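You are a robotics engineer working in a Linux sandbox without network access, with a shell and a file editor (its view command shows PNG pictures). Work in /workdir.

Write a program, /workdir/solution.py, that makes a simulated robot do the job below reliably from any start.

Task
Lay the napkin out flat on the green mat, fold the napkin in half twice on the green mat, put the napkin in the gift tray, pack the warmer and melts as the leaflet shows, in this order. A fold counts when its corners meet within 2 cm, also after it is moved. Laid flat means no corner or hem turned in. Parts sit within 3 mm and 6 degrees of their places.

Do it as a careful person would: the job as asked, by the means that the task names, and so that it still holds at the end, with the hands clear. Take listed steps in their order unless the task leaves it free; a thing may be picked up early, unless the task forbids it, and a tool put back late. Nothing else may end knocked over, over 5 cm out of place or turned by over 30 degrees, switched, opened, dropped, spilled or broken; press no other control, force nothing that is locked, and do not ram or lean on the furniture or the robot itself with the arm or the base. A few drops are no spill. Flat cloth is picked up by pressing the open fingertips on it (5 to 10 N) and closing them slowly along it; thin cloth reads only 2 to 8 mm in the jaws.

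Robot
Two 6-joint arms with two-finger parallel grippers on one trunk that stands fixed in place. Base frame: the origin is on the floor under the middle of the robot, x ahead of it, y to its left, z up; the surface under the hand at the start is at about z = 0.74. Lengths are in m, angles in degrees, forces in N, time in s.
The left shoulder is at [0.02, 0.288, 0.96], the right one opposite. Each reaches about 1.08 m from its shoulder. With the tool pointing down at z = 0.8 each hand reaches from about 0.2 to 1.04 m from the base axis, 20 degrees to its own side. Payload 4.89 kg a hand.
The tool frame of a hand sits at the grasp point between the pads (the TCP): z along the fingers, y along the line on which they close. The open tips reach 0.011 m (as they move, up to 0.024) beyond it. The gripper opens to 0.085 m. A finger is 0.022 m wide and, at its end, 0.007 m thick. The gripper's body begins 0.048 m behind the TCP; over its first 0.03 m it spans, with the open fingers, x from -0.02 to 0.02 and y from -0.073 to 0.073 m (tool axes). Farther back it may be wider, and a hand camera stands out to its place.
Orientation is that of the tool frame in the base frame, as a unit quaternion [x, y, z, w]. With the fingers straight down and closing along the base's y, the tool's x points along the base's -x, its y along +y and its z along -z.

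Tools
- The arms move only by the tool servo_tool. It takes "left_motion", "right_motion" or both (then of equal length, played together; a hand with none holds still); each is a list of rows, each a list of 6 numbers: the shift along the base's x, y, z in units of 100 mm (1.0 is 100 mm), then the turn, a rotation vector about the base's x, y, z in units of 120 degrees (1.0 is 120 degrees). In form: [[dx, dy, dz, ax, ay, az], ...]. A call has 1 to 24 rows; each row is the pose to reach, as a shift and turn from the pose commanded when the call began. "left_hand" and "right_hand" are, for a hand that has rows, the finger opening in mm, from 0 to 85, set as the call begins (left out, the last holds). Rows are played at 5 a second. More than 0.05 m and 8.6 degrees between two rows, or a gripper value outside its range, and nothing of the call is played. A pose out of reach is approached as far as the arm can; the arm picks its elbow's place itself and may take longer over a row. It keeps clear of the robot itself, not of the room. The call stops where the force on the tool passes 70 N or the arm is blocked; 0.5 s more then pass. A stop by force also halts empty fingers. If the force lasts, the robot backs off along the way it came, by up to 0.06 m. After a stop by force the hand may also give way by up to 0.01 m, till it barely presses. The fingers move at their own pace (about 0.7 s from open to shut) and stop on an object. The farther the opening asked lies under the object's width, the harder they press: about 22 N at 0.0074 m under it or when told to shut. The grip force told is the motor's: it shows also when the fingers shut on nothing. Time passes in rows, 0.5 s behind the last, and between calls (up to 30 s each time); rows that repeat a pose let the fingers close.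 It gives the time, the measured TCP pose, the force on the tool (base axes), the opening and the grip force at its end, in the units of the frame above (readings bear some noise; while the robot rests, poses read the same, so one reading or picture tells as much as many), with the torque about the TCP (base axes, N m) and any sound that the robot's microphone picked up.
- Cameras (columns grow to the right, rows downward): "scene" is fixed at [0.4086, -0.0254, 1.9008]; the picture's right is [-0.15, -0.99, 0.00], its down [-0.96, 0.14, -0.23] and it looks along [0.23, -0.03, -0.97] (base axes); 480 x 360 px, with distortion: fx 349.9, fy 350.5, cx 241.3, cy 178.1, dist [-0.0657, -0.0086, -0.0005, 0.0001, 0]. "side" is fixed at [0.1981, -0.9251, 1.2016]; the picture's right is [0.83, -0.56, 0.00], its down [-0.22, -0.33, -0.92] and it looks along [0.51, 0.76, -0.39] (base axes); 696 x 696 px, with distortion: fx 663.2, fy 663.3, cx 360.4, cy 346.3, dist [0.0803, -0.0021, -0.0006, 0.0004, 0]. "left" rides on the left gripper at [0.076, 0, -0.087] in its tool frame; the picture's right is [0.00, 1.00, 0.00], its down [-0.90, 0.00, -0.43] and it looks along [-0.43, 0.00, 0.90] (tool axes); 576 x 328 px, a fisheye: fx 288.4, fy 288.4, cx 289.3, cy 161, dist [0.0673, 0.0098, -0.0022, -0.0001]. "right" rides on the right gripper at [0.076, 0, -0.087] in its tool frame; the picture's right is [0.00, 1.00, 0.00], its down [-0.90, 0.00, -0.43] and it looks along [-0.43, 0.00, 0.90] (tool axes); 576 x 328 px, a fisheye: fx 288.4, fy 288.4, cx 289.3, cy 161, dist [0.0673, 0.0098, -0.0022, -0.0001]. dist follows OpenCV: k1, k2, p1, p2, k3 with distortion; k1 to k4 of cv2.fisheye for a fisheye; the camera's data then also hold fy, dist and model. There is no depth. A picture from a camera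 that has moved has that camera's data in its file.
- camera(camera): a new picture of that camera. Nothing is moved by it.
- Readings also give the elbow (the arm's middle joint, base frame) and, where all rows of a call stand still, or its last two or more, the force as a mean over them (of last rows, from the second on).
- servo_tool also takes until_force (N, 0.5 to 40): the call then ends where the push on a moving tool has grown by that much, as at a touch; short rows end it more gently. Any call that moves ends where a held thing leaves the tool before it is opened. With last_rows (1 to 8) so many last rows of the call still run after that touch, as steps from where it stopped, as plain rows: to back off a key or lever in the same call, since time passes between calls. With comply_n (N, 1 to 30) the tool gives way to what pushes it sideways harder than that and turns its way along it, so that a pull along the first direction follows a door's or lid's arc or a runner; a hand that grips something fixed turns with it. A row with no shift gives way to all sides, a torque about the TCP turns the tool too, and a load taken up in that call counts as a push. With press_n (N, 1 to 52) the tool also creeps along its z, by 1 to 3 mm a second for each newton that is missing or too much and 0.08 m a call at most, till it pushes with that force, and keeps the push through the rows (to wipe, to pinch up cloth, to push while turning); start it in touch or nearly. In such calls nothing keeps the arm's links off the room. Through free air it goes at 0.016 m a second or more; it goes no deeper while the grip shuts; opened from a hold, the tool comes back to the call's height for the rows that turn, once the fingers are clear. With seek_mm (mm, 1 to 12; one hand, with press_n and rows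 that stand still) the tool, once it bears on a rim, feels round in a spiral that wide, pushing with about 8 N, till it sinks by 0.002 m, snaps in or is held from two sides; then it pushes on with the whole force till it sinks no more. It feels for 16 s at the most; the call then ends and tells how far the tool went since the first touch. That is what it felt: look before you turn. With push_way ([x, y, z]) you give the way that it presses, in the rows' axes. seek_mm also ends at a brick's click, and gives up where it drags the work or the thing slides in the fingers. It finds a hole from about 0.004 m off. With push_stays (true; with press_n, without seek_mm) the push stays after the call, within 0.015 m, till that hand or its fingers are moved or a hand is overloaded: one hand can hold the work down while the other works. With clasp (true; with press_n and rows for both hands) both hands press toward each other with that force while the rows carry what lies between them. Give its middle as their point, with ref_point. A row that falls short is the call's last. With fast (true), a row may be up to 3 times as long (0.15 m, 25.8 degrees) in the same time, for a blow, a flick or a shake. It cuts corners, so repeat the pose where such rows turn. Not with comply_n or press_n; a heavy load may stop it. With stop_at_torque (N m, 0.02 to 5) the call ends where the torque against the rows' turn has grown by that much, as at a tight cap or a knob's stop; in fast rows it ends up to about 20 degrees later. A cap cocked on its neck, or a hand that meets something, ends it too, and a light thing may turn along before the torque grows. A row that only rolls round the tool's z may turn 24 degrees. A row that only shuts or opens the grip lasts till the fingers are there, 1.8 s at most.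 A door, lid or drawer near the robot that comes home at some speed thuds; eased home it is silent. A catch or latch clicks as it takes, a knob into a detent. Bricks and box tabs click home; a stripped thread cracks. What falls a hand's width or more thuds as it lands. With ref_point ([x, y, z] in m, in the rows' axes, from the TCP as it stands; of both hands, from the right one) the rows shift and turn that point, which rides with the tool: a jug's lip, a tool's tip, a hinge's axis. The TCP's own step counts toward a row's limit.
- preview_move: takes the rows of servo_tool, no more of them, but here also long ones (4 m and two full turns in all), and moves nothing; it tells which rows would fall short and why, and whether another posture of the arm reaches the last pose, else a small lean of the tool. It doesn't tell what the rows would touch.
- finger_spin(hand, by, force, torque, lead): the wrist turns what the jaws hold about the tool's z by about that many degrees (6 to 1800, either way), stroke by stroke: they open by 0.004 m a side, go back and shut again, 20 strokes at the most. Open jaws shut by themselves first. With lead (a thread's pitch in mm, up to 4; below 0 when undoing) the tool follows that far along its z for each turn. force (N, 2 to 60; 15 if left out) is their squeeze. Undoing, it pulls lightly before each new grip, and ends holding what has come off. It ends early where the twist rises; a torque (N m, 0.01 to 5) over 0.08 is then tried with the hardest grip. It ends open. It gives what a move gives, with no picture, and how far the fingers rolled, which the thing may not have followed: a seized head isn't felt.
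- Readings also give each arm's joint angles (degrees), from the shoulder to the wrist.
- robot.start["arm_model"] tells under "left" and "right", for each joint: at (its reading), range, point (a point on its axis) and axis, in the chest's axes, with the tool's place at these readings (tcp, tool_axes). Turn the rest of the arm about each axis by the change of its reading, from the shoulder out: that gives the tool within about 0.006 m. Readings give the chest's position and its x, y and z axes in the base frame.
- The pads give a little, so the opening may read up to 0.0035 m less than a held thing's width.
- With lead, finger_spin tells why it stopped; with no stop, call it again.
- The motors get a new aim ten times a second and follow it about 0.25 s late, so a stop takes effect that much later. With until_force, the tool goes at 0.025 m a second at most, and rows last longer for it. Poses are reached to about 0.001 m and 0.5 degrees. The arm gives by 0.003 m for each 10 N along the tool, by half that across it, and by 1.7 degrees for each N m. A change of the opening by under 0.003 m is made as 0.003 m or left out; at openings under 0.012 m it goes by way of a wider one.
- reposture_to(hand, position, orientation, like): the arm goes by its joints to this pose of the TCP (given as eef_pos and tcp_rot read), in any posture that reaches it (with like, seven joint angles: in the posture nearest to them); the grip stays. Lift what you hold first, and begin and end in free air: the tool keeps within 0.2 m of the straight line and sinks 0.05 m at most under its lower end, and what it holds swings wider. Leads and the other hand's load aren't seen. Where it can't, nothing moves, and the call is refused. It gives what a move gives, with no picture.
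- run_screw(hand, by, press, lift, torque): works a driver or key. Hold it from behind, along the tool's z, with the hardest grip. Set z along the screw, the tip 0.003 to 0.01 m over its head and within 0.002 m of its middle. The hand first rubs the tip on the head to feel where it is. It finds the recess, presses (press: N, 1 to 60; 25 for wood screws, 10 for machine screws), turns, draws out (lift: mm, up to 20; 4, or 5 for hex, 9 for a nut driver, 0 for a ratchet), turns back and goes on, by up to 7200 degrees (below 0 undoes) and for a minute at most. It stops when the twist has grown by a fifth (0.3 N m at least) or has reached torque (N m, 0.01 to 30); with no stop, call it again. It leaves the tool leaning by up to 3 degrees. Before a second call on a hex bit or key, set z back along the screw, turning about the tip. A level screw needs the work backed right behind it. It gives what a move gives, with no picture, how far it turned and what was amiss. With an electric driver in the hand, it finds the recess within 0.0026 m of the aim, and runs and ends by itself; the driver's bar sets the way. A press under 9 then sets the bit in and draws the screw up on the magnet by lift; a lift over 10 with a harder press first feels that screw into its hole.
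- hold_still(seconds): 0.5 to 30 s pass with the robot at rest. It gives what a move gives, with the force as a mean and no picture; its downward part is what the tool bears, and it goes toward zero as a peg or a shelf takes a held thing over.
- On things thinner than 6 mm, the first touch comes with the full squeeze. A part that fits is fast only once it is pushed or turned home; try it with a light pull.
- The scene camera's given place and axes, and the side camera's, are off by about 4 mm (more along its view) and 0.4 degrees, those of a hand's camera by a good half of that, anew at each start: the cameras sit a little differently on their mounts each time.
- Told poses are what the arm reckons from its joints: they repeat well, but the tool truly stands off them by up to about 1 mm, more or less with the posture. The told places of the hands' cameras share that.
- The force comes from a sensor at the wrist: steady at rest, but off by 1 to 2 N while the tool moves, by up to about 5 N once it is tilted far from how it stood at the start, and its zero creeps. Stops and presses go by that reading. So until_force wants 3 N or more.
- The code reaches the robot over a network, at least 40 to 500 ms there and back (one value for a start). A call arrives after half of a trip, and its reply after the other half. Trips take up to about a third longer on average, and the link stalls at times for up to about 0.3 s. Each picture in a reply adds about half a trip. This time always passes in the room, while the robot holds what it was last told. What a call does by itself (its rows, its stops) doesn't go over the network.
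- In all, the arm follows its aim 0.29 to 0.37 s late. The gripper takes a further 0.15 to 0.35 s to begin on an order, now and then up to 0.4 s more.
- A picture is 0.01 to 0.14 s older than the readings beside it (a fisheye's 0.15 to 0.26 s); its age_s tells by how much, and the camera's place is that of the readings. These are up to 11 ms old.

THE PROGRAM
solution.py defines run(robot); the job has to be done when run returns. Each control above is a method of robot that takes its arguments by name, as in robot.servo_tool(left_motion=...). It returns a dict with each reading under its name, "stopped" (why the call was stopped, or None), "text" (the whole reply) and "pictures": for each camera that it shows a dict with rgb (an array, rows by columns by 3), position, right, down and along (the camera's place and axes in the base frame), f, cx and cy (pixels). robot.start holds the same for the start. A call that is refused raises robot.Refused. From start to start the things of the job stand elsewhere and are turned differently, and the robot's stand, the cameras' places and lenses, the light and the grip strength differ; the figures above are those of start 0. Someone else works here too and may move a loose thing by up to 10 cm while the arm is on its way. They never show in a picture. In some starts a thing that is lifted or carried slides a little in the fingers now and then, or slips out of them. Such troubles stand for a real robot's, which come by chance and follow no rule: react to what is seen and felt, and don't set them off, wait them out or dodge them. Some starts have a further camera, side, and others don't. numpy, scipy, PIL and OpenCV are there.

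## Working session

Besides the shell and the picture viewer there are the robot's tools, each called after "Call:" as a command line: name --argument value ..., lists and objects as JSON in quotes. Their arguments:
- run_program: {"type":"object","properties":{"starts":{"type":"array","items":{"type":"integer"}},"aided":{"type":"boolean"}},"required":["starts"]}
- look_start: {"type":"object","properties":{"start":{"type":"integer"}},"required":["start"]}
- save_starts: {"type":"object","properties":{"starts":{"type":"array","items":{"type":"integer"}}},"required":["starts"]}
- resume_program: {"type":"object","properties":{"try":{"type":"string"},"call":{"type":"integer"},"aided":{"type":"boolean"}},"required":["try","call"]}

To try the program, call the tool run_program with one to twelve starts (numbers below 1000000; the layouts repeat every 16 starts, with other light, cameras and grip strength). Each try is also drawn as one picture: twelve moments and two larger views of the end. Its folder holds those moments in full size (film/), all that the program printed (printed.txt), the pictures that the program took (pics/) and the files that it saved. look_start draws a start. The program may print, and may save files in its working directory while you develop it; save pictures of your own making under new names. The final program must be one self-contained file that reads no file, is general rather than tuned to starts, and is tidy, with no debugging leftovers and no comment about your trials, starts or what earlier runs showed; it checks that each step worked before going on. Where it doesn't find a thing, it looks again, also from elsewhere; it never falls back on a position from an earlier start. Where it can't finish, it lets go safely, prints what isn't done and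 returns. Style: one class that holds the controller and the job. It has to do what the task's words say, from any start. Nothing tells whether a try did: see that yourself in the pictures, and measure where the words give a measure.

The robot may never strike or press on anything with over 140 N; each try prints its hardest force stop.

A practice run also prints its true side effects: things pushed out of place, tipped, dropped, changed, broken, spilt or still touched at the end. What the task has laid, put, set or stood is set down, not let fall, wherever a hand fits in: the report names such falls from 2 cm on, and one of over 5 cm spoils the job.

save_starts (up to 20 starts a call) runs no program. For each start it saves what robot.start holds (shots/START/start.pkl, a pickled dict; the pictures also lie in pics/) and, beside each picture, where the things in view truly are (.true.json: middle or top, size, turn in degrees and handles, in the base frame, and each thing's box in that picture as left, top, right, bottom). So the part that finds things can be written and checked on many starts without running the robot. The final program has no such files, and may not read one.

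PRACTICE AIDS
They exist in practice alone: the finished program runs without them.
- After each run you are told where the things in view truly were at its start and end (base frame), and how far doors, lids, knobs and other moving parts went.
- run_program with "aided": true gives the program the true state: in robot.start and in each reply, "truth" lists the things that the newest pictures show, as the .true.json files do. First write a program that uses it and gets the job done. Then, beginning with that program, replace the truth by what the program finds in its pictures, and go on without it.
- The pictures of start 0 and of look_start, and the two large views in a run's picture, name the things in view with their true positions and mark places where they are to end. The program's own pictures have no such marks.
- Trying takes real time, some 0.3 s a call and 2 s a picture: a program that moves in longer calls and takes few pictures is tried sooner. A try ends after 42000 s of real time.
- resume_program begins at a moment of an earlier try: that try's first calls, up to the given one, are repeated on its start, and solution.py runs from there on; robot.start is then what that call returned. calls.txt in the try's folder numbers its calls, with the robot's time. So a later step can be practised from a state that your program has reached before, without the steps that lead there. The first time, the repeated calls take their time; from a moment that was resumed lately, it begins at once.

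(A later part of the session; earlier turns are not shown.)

```bash
cd /workdir && cat mk.sh && wc -l src/*
```

```text
#!/bin/sh
cd /workdir; python3 - "$1" <<'P'
import sys,ast
r=lambda n: open(f'src/{n}.py').read()
h=r('a_head'); i=h.index('\n\ndef unit'); p=r('a2_parts'); j=p.index('\n\ndef circle')
import os
s=h[:i]+p[:j]+h[i:].rstrip('\n')+'\n'+p[j:]+''.join(r(n) for n in ('b_motion','c_cloth_vision','d_cloth','e_parts_vision','f_pack','g_job') if os.path.exists(f'src/{n}.py'))
if sys.argv[1]!='final': s+=r('z_dev')+r('x_common')+r(sys.argv[1])
ast.parse(s); open('solution.py','w').write(s)
P
   175 src/a2_parts.py
    97 src/a_head.py
   137 src/b_motion.py
   126 src/c_cloth_vision.py
   496 src/d_cloth.py
    95 src/e_parts_vision.py
   272 src/f_pack.py
    83 src/g_job.py
     5 src/run1.py
    35 src/run10.py
    31 src/run11.py
    13 src/run12.py
    34 src/run13.py
    36 src/run14.py
    30 src/run15.py
    15 src/run16.py
     9 src/run17.py
    30 src/run18.py
    19 src/run19.py
    28 src/run2.py
     7 src/run20.py
     6 src/run21.py
    25 src/run22.py
     9 src/run23.py
     6 src/run24.py
    13 src/run3.py
    19 src/run4.py
    27 src/run5.py
    26 src/run6.py
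    31 src/run7.py
    33 src/run8.py
    34 src/run9.py
    70 src/x_common.py
    58 src/z_dev.py
  2130 total
```

```bash
cd /workdir && cat src/a_head.py src/b_motion.py
```

```text
"""Spread, fold and pack a napkin, then pack a melt warmer and its wax melts into a gift tray."""
from collections import namedtuple
from functools import partial

import cv2
import numpy as np
from scipy import ndimage, optimize
from scipy.spatial.transform import Rotation

HANDS = ("left", "right")
TABLE = 0.74
SHOULDER_Z = 0.96
ARM_AXIS = {"left": np.array([0.06, 0.42]), "right": np.array([0.06, -0.42])}
WRIST_TURN = 168.0     # how far a hand turns either way from the plane of its arm
TIP = 0.023            # how far nearly shut fingertips reach beyond the TCP
MAT = 0.44
NAPKIN = 0.335
INSET = 0.027          # how far from its tip a corner is pinched
NAPKIN_TIME = 1800.0   # the clock time after which the napkin is given up
CELL = 0.0015          # metres per pixel in top views of the mat


def unit(degrees):
    return np.array([np.cos(np.radians(degrees)), np.sin(np.radians(degrees))])


def heading(v):
    return float(np.degrees(np.arctan2(v[1], v[0])))


def wrap(degrees, period=360.0):
    return (degrees + period / 2) % period - period / 2


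def norm(v):
    return np.linalg.norm(v, axis=-1)


def disc(radius):
    size = 2 * int(round(radius)) + 1
    return cv2.getStructuringElement(cv2.MORPH_ELLIPSE, (size, size))


def project(pic, points):
    """Pixels at which a picture shows points of the base frame."""
    d = np.asarray(points, float) - pic["position"]
    x, y, z = d @ pic["right"], d @ pic["down"], d @ pic["along"]
    k = pic.get("dist", np.zeros(5))
    if pic.get("model") == "fisheye":
        r = np.maximum(np.hypot(x, y), 1e-9)
        t = np.arctan2(r, z)
        s = t * np.polyval([k[3], k[2], k[1], k[0], 1.0], t * t) / r
        u, v = x * s, y * s
    else:
        a, b = x / np.maximum(z, 1e-3), y / np.maximum(z, 1e-3)
        r2 = np.minimum(a * a + b * b, 1.5)
        s = np.polyval([k[4], k[1], k[0], 1.0], r2)
        u = a * s + 2 * k[2] * a * b + k[3] * (r2 + 2 * a * a)
        v = b * s + k[2] * (r2 + 2 * b * b) + 2 * k[3] * a * b
    return np.stack([u * pic["f"] + pic["cx"], v * pic.get("fy", pic["f"]) + pic["cy"]], -1)


def grid(centre, half_x, half_y, cell):
    """The x and y of every pixel of a top view; rows run along x, columns along y."""
    xs = centre[0] + np.arange(-round(half_x / cell), round(half_x / cell) + 1) * cell
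    ys = centre[1] + np.arange(-round(half_y / cell), round(half_y / cell) + 1) * cell
    return np.stack(np.meshgrid(xs, ys, indexing="ij"), -1)


def top_view(pic, xy, z):
    """The picture's colours on the level z, and which of them the camera really sees."""
    uv = project(pic, np.concatenate([xy, np.full(xy.shape[:-1] + (1,), z)], -1)).astype(np.float32)
    seen = cv2.remap(pic["free"], uv[..., 0], uv[..., 1], cv2.INTER_LINEAR) == 255
    rgb = cv2.remap(np.ascontiguousarray(pic["rgb"]), uv[..., 0], uv[..., 1], cv2.INTER_LINEAR)
    return rgb.astype(np.float32), seen


def tints(rgb):
    """Red over green and green over blue, as logarithms: they hardly change with shade."""
    logs = np.log(rgb + 8.0)
    return logs[..., 0] - logs[..., 1], logs[..., 1] - logs[..., 2]


def terracotta(rgb):
    """Which pixels have the napkin's colour, also where the red is overexposed."""
    red, yellow = tints(rgb)
    return (red > np.interp(rgb[..., 0], [235, 252], [0.4, 0.3])) & (red > 0.75 * yellow)


def largest(mask, weight=None):
    labels, count = ndimage.label(mask)
    if not count:
        return np.zeros(mask.shape, bool)
    sizes = ndimage.sum(mask if weight is None else weight, labels, np.arange(1, count + 1))
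    return labels == 1 + np.argmax(sizes)


class GiftPacker:
    """The controller and the job.

    A pose is [x, y, z, yaw, lean x, lean y]. Yaw is the heading of the hand: its camera trails
    and its jaws close across it. Lean is the level way in which the fingers point, in degrees.
    """

    def __init__(self, robot):
        self.robot = robot
        self.now = robot.start
        self.mat = None
        self.twist = {}
        self.tips_tried = []
        self.hems_tried = []
        self.camera_errors = {}
        self.tray = None
        self.loose = {}
        self.packed = []

    # ------------------------------------------------------------------ motion

    @staticmethod
    def attitude(pose):
        lean = Rotation.from_rotvec([pose[5], -pose[4], 0.0], degrees=True)
        return lean * Rotation.from_euler("yz", [180.0, pose[3]], degrees=True)

    @staticmethod
    def facing(hand, xy):
        """The heading of the arm's plane when the hand is over xy."""
        out = xy - ARM_AXIS[hand]
        offset = np.degrees(np.arcsin(min(0.134 / norm(out), 1.0)))
        return heading(out) + (offset if hand == "left" else -offset)

    def pose(self, hand):
        place, turn = np.array(self.now[hand + "_eef_pos"]), Rotation.from_quat(self.now[hand + "_tcp_rot"])
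        along = turn.apply([0.0, 0.0, 1.0])
        lean = along[:2] / max(norm(along[:2]), 1e-9) * np.degrees(np.arccos(np.clip(-along[2], -1, 1)))
        upright = Rotation.from_rotvec([-lean[1], lean[0], 0.0], degrees=True) * turn
        facing = self.facing(hand, place[:2])
        return np.array([*place, facing + wrap(heading(upright.apply([-1.0, 0.0, 0.0])) - facing), *lean])

    def width(self, hand):
        return self.now[hand + "_width"]

    def reaches(self, hand, pose):
        along = self.attitude(pose).apply([0.0, 0.0, 1.0])
        wrist = np.asarray(pose[:3]) - 0.242 * along
        out = wrist[:2] - ARM_AXIS[hand]
        pitch = np.arctan2(along[:2] @ out / norm(out), -along[2])
        radius = np.sqrt(max(out @ out - 0.134 ** 2, 0.0))
        return np.hypot(radius - 0.1 * np.cos(pitch), wrist[2] - 0.1 * np.sin(pitch) - SHOULDER_Z) < 0.802

    def placed(self, xy, z, yaw, lean, ahead=0.0):
        """The pose that puts the point `ahead` of the TCP at xy and z."""
        pose = np.array([*xy, z, yaw, *lean])
        pose[:3] -= self.attitude(pose).apply([0.0, 0.0, ahead])
        return pose

    def aim(self, hand, xy, z, yaw=0.0, lean=(0.0, 0.0), ahead=0.0):
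        """Like placed, but where the arm would fall short the hand leans outward as needed."""
        facing, out = self.facing(hand, xy), unit(heading(xy - ARM_AXIS[hand]))
        yaw = np.clip(yaw, facing - WRIST_TURN, facing + WRIST_TURN)
        for more in range(0, 62, 2):
            pose = self.placed(xy, z, yaw, np.asarray(lean) + more * out, ahead)
            if self.reaches(hand, pose):
                break
        return pose

    def raised(self, hand, z):
        pose = self.pose(hand)
        return self.aim(hand, pose[:2], max(z, pose[2]), pose[3], pose[4:])

    def call(self, name, **arguments):
        self.now = getattr(self.robot, name)(**arguments)
        return self.now["stopped"]

    def go(self, paths, speed=0.24, grip=None, **options):
        """Take the hands through lists of poses together. Returns why the move stopped, or None."""
        paths = {hand: [self.pose(hand), *np.atleast_2d(path)] for hand, path in paths.items()}
        count = max(len(path) for path in paths.values())
        paths = {hand: np.array(path + path[-1:] * (count - len(path))) for hand, path in paths.items()}
        spans = np.full(count - 1, 1e-3)
        for path in paths.values():
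            turns = Rotation.concatenate([self.attitude(pose) for pose in path])
            steps = np.diff(path, axis=0)
            angles = np.maximum(np.degrees((turns[1:] * turns[:-1].inv()).magnitude()), norm(steps[:, 3:]))
            spans = np.maximum(spans, np.maximum(norm(steps[:, :3]) / speed, angles / 40.0))
        knots = np.concatenate([[0.0], np.cumsum(spans)])
        pace = np.ones(int(np.ceil(knots[-1] / 0.2)) + (knots[-1] > 0.3))
        pace[[0, -1]] = 0.5
        times = np.cumsum(pace) / pace.sum() * knots[-1]
        poses = {hand: np.array([np.interp(times, knots, column) for column in path.T]).T
                 for hand, path in paths.items()}
        origin = {hand: path[0] for hand, path in paths.items()}
        for part in np.array_split(np.arange(len(times)), -(-len(times) // 24)):
            arguments = dict(options)
            for hand in paths:
                back = self.attitude(origin[hand]).inv()
                arguments[hand + "_motion"] = [
                    [*((pose[:3] - origin[hand][:3]) * 10).tolist(),
                     *((self.attitude(pose) * back).as_rotvec(degrees=True) / 120).tolist()]
                    for pose in poses[hand][part]]
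                if grip and hand in grip:
                    arguments[hand + "_hand"] = float(grip[hand])
                origin[hand] = poses[hand][part[-1]]
            if self.call("servo_tool", **arguments):
                return self.now["stopped"]
        short = max(norm(self.pose(hand)[:3] - path[-1, :3]) for hand, path in paths.items())
        return "fell short" if short > 0.015 else None

    def stay(self, hands, rows=1, grip=None, **options):
        """Rows that stand still: to open, shut or press."""
        for hand in hands:
            options[hand + "_motion"] = [[0.0] * 6] * rows
            if grip is not None:
                options[hand + "_hand"] = float(grip)
        return self.call("servo_tool", **options)

    def look(self, camera):
        return self.unmasked(camera, self.robot.camera(camera=camera)["pictures"][camera])

    def unmasked(self, camera, pic):
        """The picture with "free" added: the pixels that the camera's own fingers do not cover."""
        free = np.full(pic["rgb"].shape[:2], 255, np.uint8)
        if camera in HANDS:
            pose, half = self.pose(camera), self.width(camera) / 2
            tip = 0.027 - 0.014 * (half / 0.0425) ** 3
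            for side in (-1, 1):
                for x, ys, zs in ((0.013, (-0.003, 0.011), (-0.03, tip)), (0.018, (0.0, 0.018), (-0.04, tip - 0.022)),
                                  (0.022, (-0.006, 0.034), (-0.06, tip - 0.036))):
                    box = [(sx * x, side * (half + y), z) for sx in (-1, 1) for y in ys for z in zs]
                    pixels = project(pic, pose[:3] + self.attitude(pose).apply(box))
                    cv2.fillConvexPoly(free, cv2.convexHull(pixels.astype(np.int32)), 0)
        lab = cv2.cvtColor(np.asarray(pic["rgb"], np.float32) / 255, cv2.COLOR_RGB2Lab) * np.float32([0.7, 1, 1])
        pic = dict(pic, free=free, lab=cv2.GaussianBlur(lab, (0, 0), 0.7))
        return nudged(pic, self.camera_errors[camera]) if camera in self.camera_errors else pic
```

```bash
cd /workdir && cat src/d_cloth.py
```

```text
    # ------------------------------------------------------------------ handling the napkin

    def on_mat(self, x, y):
        return self.mat + (x, y)

    def park(self, hand):
        return self.aim(hand, self.on_mat(-0.12, 0.27) if hand == "left" else self.on_mat(-0.17, -0.44), 1.0)

    def survey(self):
        """Look down on the whole mat with the left hand, the right one out of the way."""
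        self.go({"left": [self.raised("left", 0.86), self.aim("left", self.on_mat(-0.11, 0.02), 1.17)],
                 "right": [self.raised("right", 0.86), self.park("right")]}, grip=dict.fromkeys(HANDS, 85))
        return self.see_cloth(self.look("left"))

    def right_view(self):
        """Look at the near half of the mat with the right hand, while the left one holds the napkin."""
        self.go({"right": [self.raised("right", 0.86), self.aim("right", self.on_mat(-0.19, -0.12), 1.02, 30)]},
                grip={"right": 85})
        return self.see_cloth(self.look("right"))

    def fingers(self, hand, xy, up, yaw, lean=(0.0, 0.0), opening=0.0):
        """The pose with the fingertips over xy and their lowest corner `up` above the mat."""
        pose = self.aim(hand, xy, TABLE + up, yaw, lean, finger_reach(opening))
        return pose + np.abs(self.attitude(pose).as_matrix()[2, :2]) @ (0.011, opening / 2 + 0.007) * UP

    def pinch_pose(self, hand, xy, up, yaw):
        """Fingertips level over xy; to reach, the hand leans along its heading and turns outward."""
        out = heading(xy - ARM_AXIS[hand])
        for share in np.linspace(0.0, 1.0, 10):
            way = yaw + share * wrap(out - yaw, 180)
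            for slant in np.arange(0, 14 + 20 * share, 2) * np.sign(unit(way) @ unit(out)):
                pose = self.placed(xy, TABLE + up + 0.011 * abs(np.sin(np.radians(slant))), way, slant * unit(way), TIP)
                if self.reaches(hand, pose + 0.07 * UP):
                    return pose
        return pose

    def awkward(self, hand, xy, inward):
        """From 0 up: how badly a hand gets at a place, for its reach and for the leaflet."""
        pose = self.pinch_pose(hand, xy, 0.0, inward)
        by_leaflet = xy[0] > self.mat[0] + 0.17 and xy[1] < self.mat[1] - 0.1
        return abs(wrap(pose[3] - inward, 180)) / 30 + norm(pose[4:]) / 40 + 2 * by_leaflet

    def hover(self, spots, turn=0.0):
        """Open the jaws over spots of the napkin. spots: hand -> (xy, way in which the cloth will leave).

        turn is how far the hands will have to turn afterwards.
        """
        poses = {}
        for hand, (xy, inward) in spots.items():
            facing = self.facing(hand, xy)
            options = [facing + wrap(inward + flip - facing) for flip in (0, 180)]
            yaw = min(options, key=lambda yaw: max(abs(yaw - facing), abs(yaw + turn - facing), 160))
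            poses[hand] = [self.raised(hand, 0.85), self.pinch_pose(hand, xy, 0.075, yaw)]
        return not self.go(poses, grip=dict.fromkeys(spots, 38))

    def nip(self, spots):
        """From hovering, press the open fingertips on the spots and shut them. Returns the hands that got nothing."""
        yaws = {hand: self.pose(hand)[3] + wrap(inward - self.pose(hand)[3], 180) for hand, (_, inward) in spots.items()}
        self.go({hand: self.pinch_pose(hand, xy, 0.005, yaws[hand]) for hand, (xy, _) in spots.items()}, speed=0.15)
        self.bear_down(spots, 6)
        self.stay(spots, grip=0, press_n=6)
        for hand, (_, inward) in spots.items():
            self.twist[hand] = inward - self.pose(hand)[3]
        return self.empty(spots)

    def pinch(self, targets, inset, turn=0.0, corner=True):
        """Pinch the napkin up at points of its outline. targets: hand -> (point, way into the napkin)."""
        for deeper in (0.0, 0.008):
            spots = {hand: (point + inset * unit(inward), inward) for hand, (point, inward) in targets.items()}
            if not self.hover(spots, turn):
                return False
            for hand, (point, inward) in targets.items():
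                cloth = self.see_cloth(self.look(hand))
                near = np.zeros((0, 2)) if cloth is None else cloth["outline"][norm(cloth["outline"] - point) < 0.028]
                if len(near) < 8:
                    return False
                point = near[np.argmin(near @ unit(inward) if corner else norm(near - point))]
                spots[hand] = (point + (inset + deeper) * unit(inward), inward)
            targets = {hand: targets[hand] for hand in self.nip(spots)}
            if not targets:
                return True
            self.let_go(targets)
        return False

    def bear_down(self, hands, force):
        for _ in range(4):
            self.stay(hands, 3, press_n=force)
            if all(self.now[hand + "_ft_force"][2] > 0.7 * force for hand in hands):
                break

    def holds(self, hand, thinnest=0.0003):
        return thinnest < self.width(hand) < 0.018 and self.now[hand + "_grasp_force"] > 1.2

    def empty(self, hands):
        """The hands that have shut on next to nothing, once their fingers have come to rest."""
        if any(self.now[hand + "_grasp_force"] < 5 for hand in hands):
            self.stay(hands)
        return [hand for hand in hands if not self.holds(hand, 0.0011)]

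    def holding(self, hand, xy, up, inward):
        """A pose with the fingertips `up` over xy and the held cloth leaving them along inward."""
        now = self.pose(hand)[3]
        aside = 200 * max(xy[1] - 0.24, 0.0) * (hand == "right")
        return self.aim(hand, xy, TABLE + up, now + wrap(inward - self.twist[hand] - now), (0.0, aside), TIP)

    def abreast(self, middle, up, way, span, splay=45):
        """Poses for both hands on one edge of the napkin, which lies square to way."""
        side = 1 if -135 < wrap(way) <= 45 else -1
        return {hand: self.holding(hand, middle + sign * span / 2 * unit(way + 90), up, way - sign * splay)
                for hand, sign in (("left", side), ("right", -side))}

    def carry(self, stations, speed=0.22):
        """Take the napkin through stations; tells whether the hands still hold it."""
        stopped = self.go({hand: [station[hand] for station in stations] for hand in stations[0]}, speed=speed)
        return not stopped and all(self.holds(hand) for hand in stations[0])

    def grip_point(self, hand):
        pose = self.pose(hand)
        return pose[:3] + self.attitude(pose).apply([0.0, 0.0, TIP])

    def grip_middle(self):
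        return (self.grip_point("left")[:2] + self.grip_point("right")[:2]) / 2

    def span(self):
        return norm(self.grip_point("left")[:2] - self.grip_point("right")[:2])

    def tension(self):
        across = unit(heading(self.grip_point("left") - self.grip_point("right")))
        return (np.array(self.now["right_ft_force"]) - self.now["left_ft_force"])[:2] @ across / 2

    def tauten(self, station, span, most, step):
        """Move the hands apart until the cloth between them pulls. station: span -> poses. Returns the span then."""
        while self.tension() < 0.8 and span < most:
            span = min(span + step, most)
            if not self.carry([station(span)]):
                return None
        return span

    def let_go(self, hands):
        self.stay(hands, grip=36)
        self.go({hand: self.raised(hand, 0.85) for hand in hands})

    def smooth_corners(self):
        """Open the jaws on the held corners and stroke those outward."""
        self.bear_down(HANDS, 3)
        self.stay(HANDS, grip=30, press_n=3)
        poses = {hand: self.pose(hand) for hand in HANDS}
        self.go({hand: pose - np.pad(0.02 * unit(pose[3] + self.twist[hand]), (0, 4)) for hand, pose in poses.items()},
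                0.03, press_n=3)
        self.go({hand: self.raised(hand, 0.85) for hand in HANDS})

    def abandon(self):
        """Lay whatever is still held down on the mat."""
        lifted = [hand for hand in HANDS if self.holds(hand) and self.pose(hand)[2] > TABLE + 0.08]
        others = [hand for hand in HANDS if hand not in lifted]
        if others:
            self.let_go(others)
        if lifted:
            poses = {hand: self.pose(hand) for hand in lifted}
            middle = np.mean([pose[:2] for pose in poses.values()], 0)
            if others:
                self.go({others[0]: [self.raised(others[0], 0.9), self.park(others[0])]})
            self.go({hand: [self.raised(hand, TABLE + 0.4)]
                     + [self.aim(hand, pose[:2] - middle + self.on_mat(x, 0.02), TABLE + up, pose[3])
                        for x, up in ((-0.18, 0.4), (0.08, 0.04))] for hand, pose in poses.items()})
            self.let_go(lifted)

    # ------------------------------------------------------------------ spreading the napkin

    def trail(self, cloth, tip):
        """Hang the napkin by a tip in front of the table and draw it back over the edge.

        Its lowest corner is wiped out straight and ends nearest to the robot.
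        """
        inward, fill = self.inward_at(cloth, tip)
        facing = self.facing("left", self.mat)
        yaw = facing + wrap(inward - facing)
        turn = min((wrap(-160 - inward) + more for more in (-360, 0, 360)),
                   key=lambda turn: min(max(abs(yaw + flip - facing), abs(yaw + flip + turn - facing), 160)
                                        for flip in (-180, 0, 180)) + abs(turn) / 1000)
        self.note("tip", cloth, [tip])
        if not self.pinch({"left": (tip, inward)}, 0.027 if fill > 0.2 else 0.034, turn):
            return False
        yaw = self.pose("left")[3]

        def at(xy, up, share=1.0):
            return {"left": self.aim("left", xy, TABLE + up, yaw + share * turn, ahead=TIP)}

        brink = self.on_mat(-0.35, -0.1)
        return (self.carry([at(tip + 0.04 * unit(inward), 0.15, 0.0), at(self.on_mat(-0.1, -0.04), 0.47, 0.0)])
                and self.carry([at(brink, 0.47), at(brink, 0.21)])
                and self.carry([at(self.on_mat(-0.15, -0.08), 0.2), at(self.on_mat(0.11, 0.04), 0.09),
                                at(self.on_mat(0.23, 0.12), 0.015)]))

    def open_up(self, cloth):
        """From any heap to a napkin that lies roughly square."""
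        def bluntness(point):
            inward, fill = self.inward_at(cloth, point)
            return fill + 0.1 * self.awkward("left", point, inward) + 0.3 * sum(norm(point - old) < 0.04 for old in self.tips_tried)

        tip = min(cloth["outline"][::4], key=bluntness)
        self.tips_tried.append(tip)
        for _ in range(4):
            if not self.trail(cloth, tip):
                return False
            cloth, grip = self.right_view(), self.grip_point("left")[:2]
            if cloth is None:
                return False
            tip = cloth["outline"][np.argmax(norm(cloth["outline"] - grip))]
            self.note(f"trail L={norm(tip - grip):.3f}", cloth, [tip])
            if norm(tip - grip) > 0.4:
                break
            self.let_go(["left"])
            self.go({"right": self.park("right")})
        else:
            return False

        ring = cloth["outline"][np.abs(norm(cloth["outline"] - tip) - 0.095) < 0.002]
        hem = ring[np.argmin(ring @ unit(heading(grip - tip) + 90))]
        if not self.pinch({"right": (hem, self.inward_at(cloth, hem, 0.03)[0])}, 0.015, corner=False):
            return False
        span = self.span() - 0.005

        def at(x, up):
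            return self.abreast(self.on_mat(x, span / 2 - 0.14), up, 0, span, splay=80)

        if not (self.carry([{hand: self.raised(hand, 0.9) for hand in HANDS}, at(-0.1, 0.31)])
                and self.carry([at(-0.34, 0.31), at(-0.34, 0.19)])
                and self.carry([at(-0.17, 0.18), at(0.07, 0.04), at(0.11, 0.012)])):
            return False
        line = heading(self.grip_point("left") - self.grip_point("right"))
        self.let_go(["right"])
        cloth, grip = self.right_view(), self.grip_point("left")[:2]
        if cloth is None:
            return False
        tip = cloth["outline"][np.argmax(cloth["outline"] @ unit(line + 90))]
        self.note(f"corner d={norm(tip - grip):.3f}", cloth, [tip])
        return (0.22 < norm(tip - grip) < 0.35 and self.pinch({"right": (tip, self.inward_at(cloth, tip)[0])}, INSET)
                and self.lay(0, min(self.span(), 0.275)))

    def lay(self, way, span):
        """With two neighbouring corners held, hang the napkin and lay it out along x."""
        high = self.on_mat(-0.03, 0.0)
        if not self.carry([{hand: self.raised(hand, 0.86) for hand in HANDS}, self.abreast(high, 0.34, way, span)]):
            return False
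        span = self.tauten(lambda wide: self.abreast(high, 0.34, way, wide), span, NAPKIN + 0.003 - 1.41 * INSET, 0.007)
        if span is None:
            return False
        self.note(f"hang span {span:.3f}", side=True)

        def at(x, up):
            return self.abreast(self.on_mat(x, 0.0 if way else 0.02), up, way, span)

        if way:
            laid = (self.carry([at(-0.34, 0.34), at(-0.34, 0.24)])
                    and self.carry([at(-0.15, 0.22), at(0.075, 0.05), at(0.115, 0.008)]))
        else:
            laid = (self.carry([at(0.17, 0.315)])
                    and self.carry([at(0.15, 0.29), at(0.06, 0.245), at(-0.15, 0.04), at(-0.172, 0.006)]))
        if laid:
            self.smooth_corners()
        return laid

    @staticmethod
    def hem_targets(corners, first):
        """Which hand takes which end of the hem that runs from the corner `first` to the next one."""
        one, other = corners[first]["tip"], corners[(first + 1) % 4]["tip"]
        way = heading(other - one) + 90
        ends = [(one, way - 45), (other, way + 45)]
        return dict(zip(HANDS, ends[::-1] if first in (1, 2) else ends))

    def spread(self, cloth):
        """One step toward a flat napkin: lay it again by its best hem, or open it up from a tip."""
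        corners, (sides, _) = self.corners(cloth), self.measure(cloth)

        def doubt(first):
            targets = self.hem_targets(corners, first).items()
            return (min(corners[first]["flaw"], 2) + min(corners[(first + 1) % 4]["flaw"], 2)
                    + abs(sides[first] - NAPKIN) / 0.02 + max(sides[first - 2] - min(sides[first - 1], sides[first - 3]) - 0.02, 0) / 0.02
                    + 0.7 * self.hems_tried.count(first) + 0.3 * (first > 0)
                    + sum(self.awkward(hand, point + 0.03 * unit(inward), inward) for hand, (point, inward) in targets))

        first = min(range(4), key=doubt)
        if cloth["area"] > 0.062 and sides[first] > 0.24 and len(self.hems_tried) < (5 if cloth["area"] > 0.09 else 3):
            self.hems_tried.append(first)
            self.w("hem", first, [round(doubt(k), 1) for k in range(4)])
            return (self.pinch(self.hem_targets(corners, first), INSET, 90 * (first % 2))
                    and self.lay(180 * (first in (1, 2)), min(self.span(), 0.29)))
        self.hems_tried = []
        return self.open_up(cloth)

    # ------------------------------------------------------------------ folding and stowing the napkin

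    def drape(self, cloth):
        """The first fold: pinch both ends of the middle line, let the halves hang together and draw them down."""
        corners = self.corners(cloth)
        hems = {"left": corners[2:], "right": corners[:2]}

        def spots():
            far, near = (np.mean([corner["tip"] for corner in hems[hand]], 0) + (0.0, 0.0015) for hand in HANDS)
            line = heading(near - far)
            return {"left": (far + 0.02 * unit(line), line), "right": (near - 0.02 * unit(line), line + 180)}

        if not self.hover(spots()):
            return False
        for hand in HANDS:
            seen = self.see_cloth(self.look(hand))
            hems[hand] = [seen and self.corner_near(seen, corner["tip"], corner["inward"], 0.025) for corner in hems[hand]]
            if not all(hems[hand]):
                return False
        self.note("tips " + str([np.round((k["tip"] - self.mat) * 1000).astype(int).tolist() for h in HANDS for k in hems[h]]))
        if self.nip(spots()):
            return False
        start, span = self.grip_middle(), self.span() + 0.004
        goal = self.on_mat(-0.025, np.interp(self.mat[1], [0.15, 0.25], [-0.1, -0.13]))

        def at(origin, left, up, wide=None):
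            return self.abreast(origin + (0.0, left), up, -90, wide or span, splay=90)

        if not self.carry([at(start, 0.0, 0.06, self.span()), at(start, 0.0, 0.19), at(goal, 0.215, 0.19)], 0.15):
            return False
        span = self.tauten(lambda wide: at(goal, 0.215, 0.19, wide), span, span + 0.016, 0.004)
        self.note(f"hang {span}", side=True)
        if span is None or not self.carry([at(goal, 0.205, 0.16), at(goal, 0.135, 0.135), at(goal, 0.09, 0.1),
                                           at(goal, 0.0, 0.011)], 0.14):
            return False
        self.stay(HANDS, grip=24)
        self.carry([at(goal, -0.04, 0.009), at(goal, -0.045, 0.09)], 0.12)
        return True

    def side_by_side(self, middle, up, line, span, tilt=0.0, opening=0.0, apart=(0.0, 0.0)):
        """Poses for both hands on a line from left to right, their jaws closing across it and tilted ahead.

        The wrists lean apart by two angles. To keep a tilt, a hand that would fall short leans along the line.
        """
        poses = {}
        for hand, side, yaw, least in zip(HANDS, (-1, 1), (line, line + 180), apart):
            for pitch in least + np.arange(0, 22 if tilt else 1, 2):
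                lean = tilt * unit(line + 90) + pitch * unit(yaw)
                poses[hand] = self.fingers(hand, middle + side * span / 2 * unit(line), up, yaw, lean, opening)
                if np.allclose(poses[hand][4:], lean):
                    break
        return poses

    def ends_seen(self, ends, inward):
        """The left and the right end of an edge again, each from the hand that is over it. None if not there."""
        across = unit(heading(ends[1] - ends[0]))
        found = [self.square_corner(self.see_cloth(self.look(hand)), end, np.array([side * across, unit(inward)]))
                 for hand, end, side in zip(HANDS, ends, (1, -1))]
        self.note("ends " + str([None if f is None else np.round((f - self.mat) * 1000, 1).tolist() for f in [*ends, *found]]))
        return None if any(end is None for end in found) else np.array(found)

    def with_inner_fingers_still(self, opening, **options):
        """Change the opening of both hands so that the fingers on the napkin's side keep their place."""
        inward = unit(heading(self.grip_point("right") - self.grip_point("left")) + 90)
        for hand in HANDS:
            options[hand + "_motion"] = [[*(5 * (self.width(hand) - max(opening, 0.004)) * inward).tolist(), 0.0, 0.0, 0.0, 0.0]]
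            options[hand + "_hand"] = 1000 * opening
        self.call("servo_tool", **options)

    def sweep(self, cloth, openings, tilt, inset, span):
        """Pin the napkin with one finger of each hand and sweep all layers of its near edge up against that finger.

        The left hand stands `inset` from the edge's left end. Returns where the two ends lay, or None.
        """
        ends = np.array([corner["tip"] for corner in self.corners(cloth)[:2]])

        def at(up):
            line = heading(ends[1] - ends[0])
            middle = ends[0] + (inset + span / 2) * unit(line) + (openings[0] / 2 - 0.008) * unit(line + 90)
            return self.side_by_side(middle, up, line, span, tilt, openings[0])

        if self.go({hand: [self.raised(hand, 0.86), pose] for hand, pose in at(0.05).items()},
                   grip=dict.fromkeys(HANDS, 1000 * openings[0])):
            return None
        ends = self.ends_seen(ends, heading(ends[1] - ends[0]) + 90)
        if ends is None or self.go(at(0.003), 0.15):
            return None
        self.bear_down(HANDS, 5)
        for opening in [*openings[1:], 0.0]:
            self.with_inner_fingers_still(opening, press_n=5)
        self.stay(HANDS, 3)
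        empty = self.empty(HANDS)
        self.note(f"swept {self.width('left')} {self.width('right')}", shot=True)
        return None if empty else ends

    def turn_over(self, cloth):
        """The second fold: carry the near end over to the far one and stroke its hems out."""
        far = np.array([corner["tip"] for corner in self.corners(cloth)[:1:-1]])
        near = self.sweep(cloth, [0.044], 3, self.FOLD_INSET, 0.152 - self.FOLD_INSET)
        if near is None:
            return False
        start, span, line = self.grip_middle(), self.span(), heading(near[1] - near[0])
        from_left = (start - near[0]) @ unit(line)

        def lifted(ahead, up):
            return self.side_by_side(start + ahead * unit(line + 90), up, line, span)

        def landed(ahead, up, opening=0.0, wider=0.0):
            way = heading(far[1] - far[0])
            middle = far[0] + (from_left - wider / 2) * unit(way) + (ahead - 0.033) * unit(way + 90)
            return self.side_by_side(middle, up, way, span + wider, 0.0, opening)

        if not self.carry([lifted(0.01, 0.025), lifted(0.04, 0.06), lifted(0.09, 0.1)], 0.16):
            return False
        below = self.see_cloth(self.look("left"))
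        self.note("lifted", below)
        if below is not None and (((below["outline"] - near[0]) @ unit(line + 90)) < 0.045).sum() > 40:
            self.carry([lifted(0.04, 0.06), lifted(0.01, 0.025), lifted(0.0, 0.008)], 0.16)
            return False
        for stations in ([lifted(0.15, 0.11), landed(-0.05, 0.075)], None):
            if not self.carry(stations or [landed(-0.018, 0.035)], 0.16):
                return False
            again = self.ends_seen(far, heading(far[1] - far[0]) - 90)
            far = far if again is None else again
        if not self.carry([landed(0.0, 0.008)], 0.1):
            return False
        self.go(landed(0.0, 0.008, 0.04), grip=dict.fromkeys(HANDS, 40))
        self.note("opened", shot=True)
        out = self.FOLD_INSET - 0.009
        self.carry([landed(ahead, up, 0.04, share * out) for ahead, up, share in
                    ((0.016, 0.01, 0.0), (0.024, 0.022, 0.3), (0.035, 0.02, 0.7), (0.042, 0.013, 0.9), (0.046, 0.006, 1.0))], 0.06)
        self.bear_down(HANDS, 3)
        self.note("stroked", shot=True)
        self.carry([landed(0.046, 0.05, 0.04, out)], 0.1)
        return True

    def stow(self, cloth):
        """Take the folded napkin by its last fold, swing it toward the tray and draw it over the rim into the bay."""
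        deep = self.DEEP
        ends = self.sweep(cloth, np.linspace(deep + 0.008, 0.016, 4), self.TILT, 0.016, 0.142)
        if ends is None:
            return False
        start, span, line = self.grip_middle(), self.span(), heading(ends[1] - ends[0])
        square = np.degrees(self.tray[5])

        def held(middle, up, way, share=1.0):
            return self.side_by_side(middle, up, way, span - 0.006 * share, apart=(13 * share, 5.5 * share))

        def swung(turn):
            way = (self.on_tray(BAY + 0.004, 0.22) - start) * (unit(turn)[1], 1 - unit(turn)[0])
            return held(start + way, 0.01, line + (square - line) * turn / 90, np.clip(turn / 60 - 0.25, 0, 1))

        def over_bay(left, up):
            return held(self.on_tray(BAY + 0.004, left), up, square)

        if not self.carry([swung(turn) for turn in range(0, 91, 15)], 0.1):
            return False
        self.note(f"swung {self.width('left')} {self.width('right')}", side=True)
        end = deep - NAPKIN / 4 - 0.008
        if not self.carry([over_bay(0.145, 0.054), over_bay(0.06, 0.054)], 0.1):
            return False
        self.note("over", side=True)
        if not self.carry([over_bay(end + 0.02, 0.036), over_bay(end, 0.024)], 0.08):
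            return False
        self.note("landed", side=True, shot=True)
        for opening in (0.028, deep - 0.008):
            self.with_inner_fingers_still(opening, press_n=3)
        self.note("unpleated", shot=True)
        self.go({hand: self.pose(hand) + 0.09 * UP for hand in HANDS}, 0.12)
        return True

    def is_stowed(self, widest):
        """Whether the napkin lies within the bay as a square that is no wider than widest."""
        bay, turn = self.on_tray(BAY, 0.0), np.degrees(self.tray[5])
        self.go({"left": self.park("left")})
        self.go({"right": self.aim("right", bay - (0.02, 0.0), 0.98)}, grip={"right": 85})
        xy = grid(bay, 0.17, 0.17, CELL)
        mask = largest(self.napkin_mask(self.watch(), xy, TABLE + 0.022))
        if mask.sum() * CELL ** 2 < 0.7 * (NAPKIN / 2) ** 2:
            self.note("stowed: not seen")
            return False
        sides = np.array(cv2.minAreaRect(xy[mask].astype(np.float32) * 1000)[1]) / 1000
        farthest = np.abs((xy[mask] - bay) @ np.column_stack([unit(turn), unit(turn + 90)])).max()
        self.note(f"stowed {np.round(sides * 1000)} {farthest:.3f}", side=True)
        return sides.max() < widest and farthest < 0.116

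    def fetch(self):
        """Find the napkin where it is off the mat and bring it back."""
        self.go({"left": [self.raised("left", 0.9), self.park("left")]})
        for pic in self.overviews():
            xy = grid(self.on_mat(-0.05, -0.35), 0.24, 0.35, CELL)
            depth = ndimage.distance_transform_edt(self.napkin_mask(pic, xy, TABLE + 0.025)) * CELL
            if depth.max() > 0.025:
                break
        else:
            return False
        spot = xy.reshape(-1, 2)[np.argmax(depth)]
        self.move(self.raised("right", 0.95), self.pinch_pose("right", spot, 0.08, 0), opening=0.05)
        self.move(self.pinch_pose("right", spot, 0.0, 0), speed=0.025, until_force=4)
        self.bear_down(["right"], 8)
        self.stay(["right"], grip=0, press_n=8)
        if not self.empty(["right"]):
            self.move(self.raised("right", 0.9))
        self.abandon()
        return True
```

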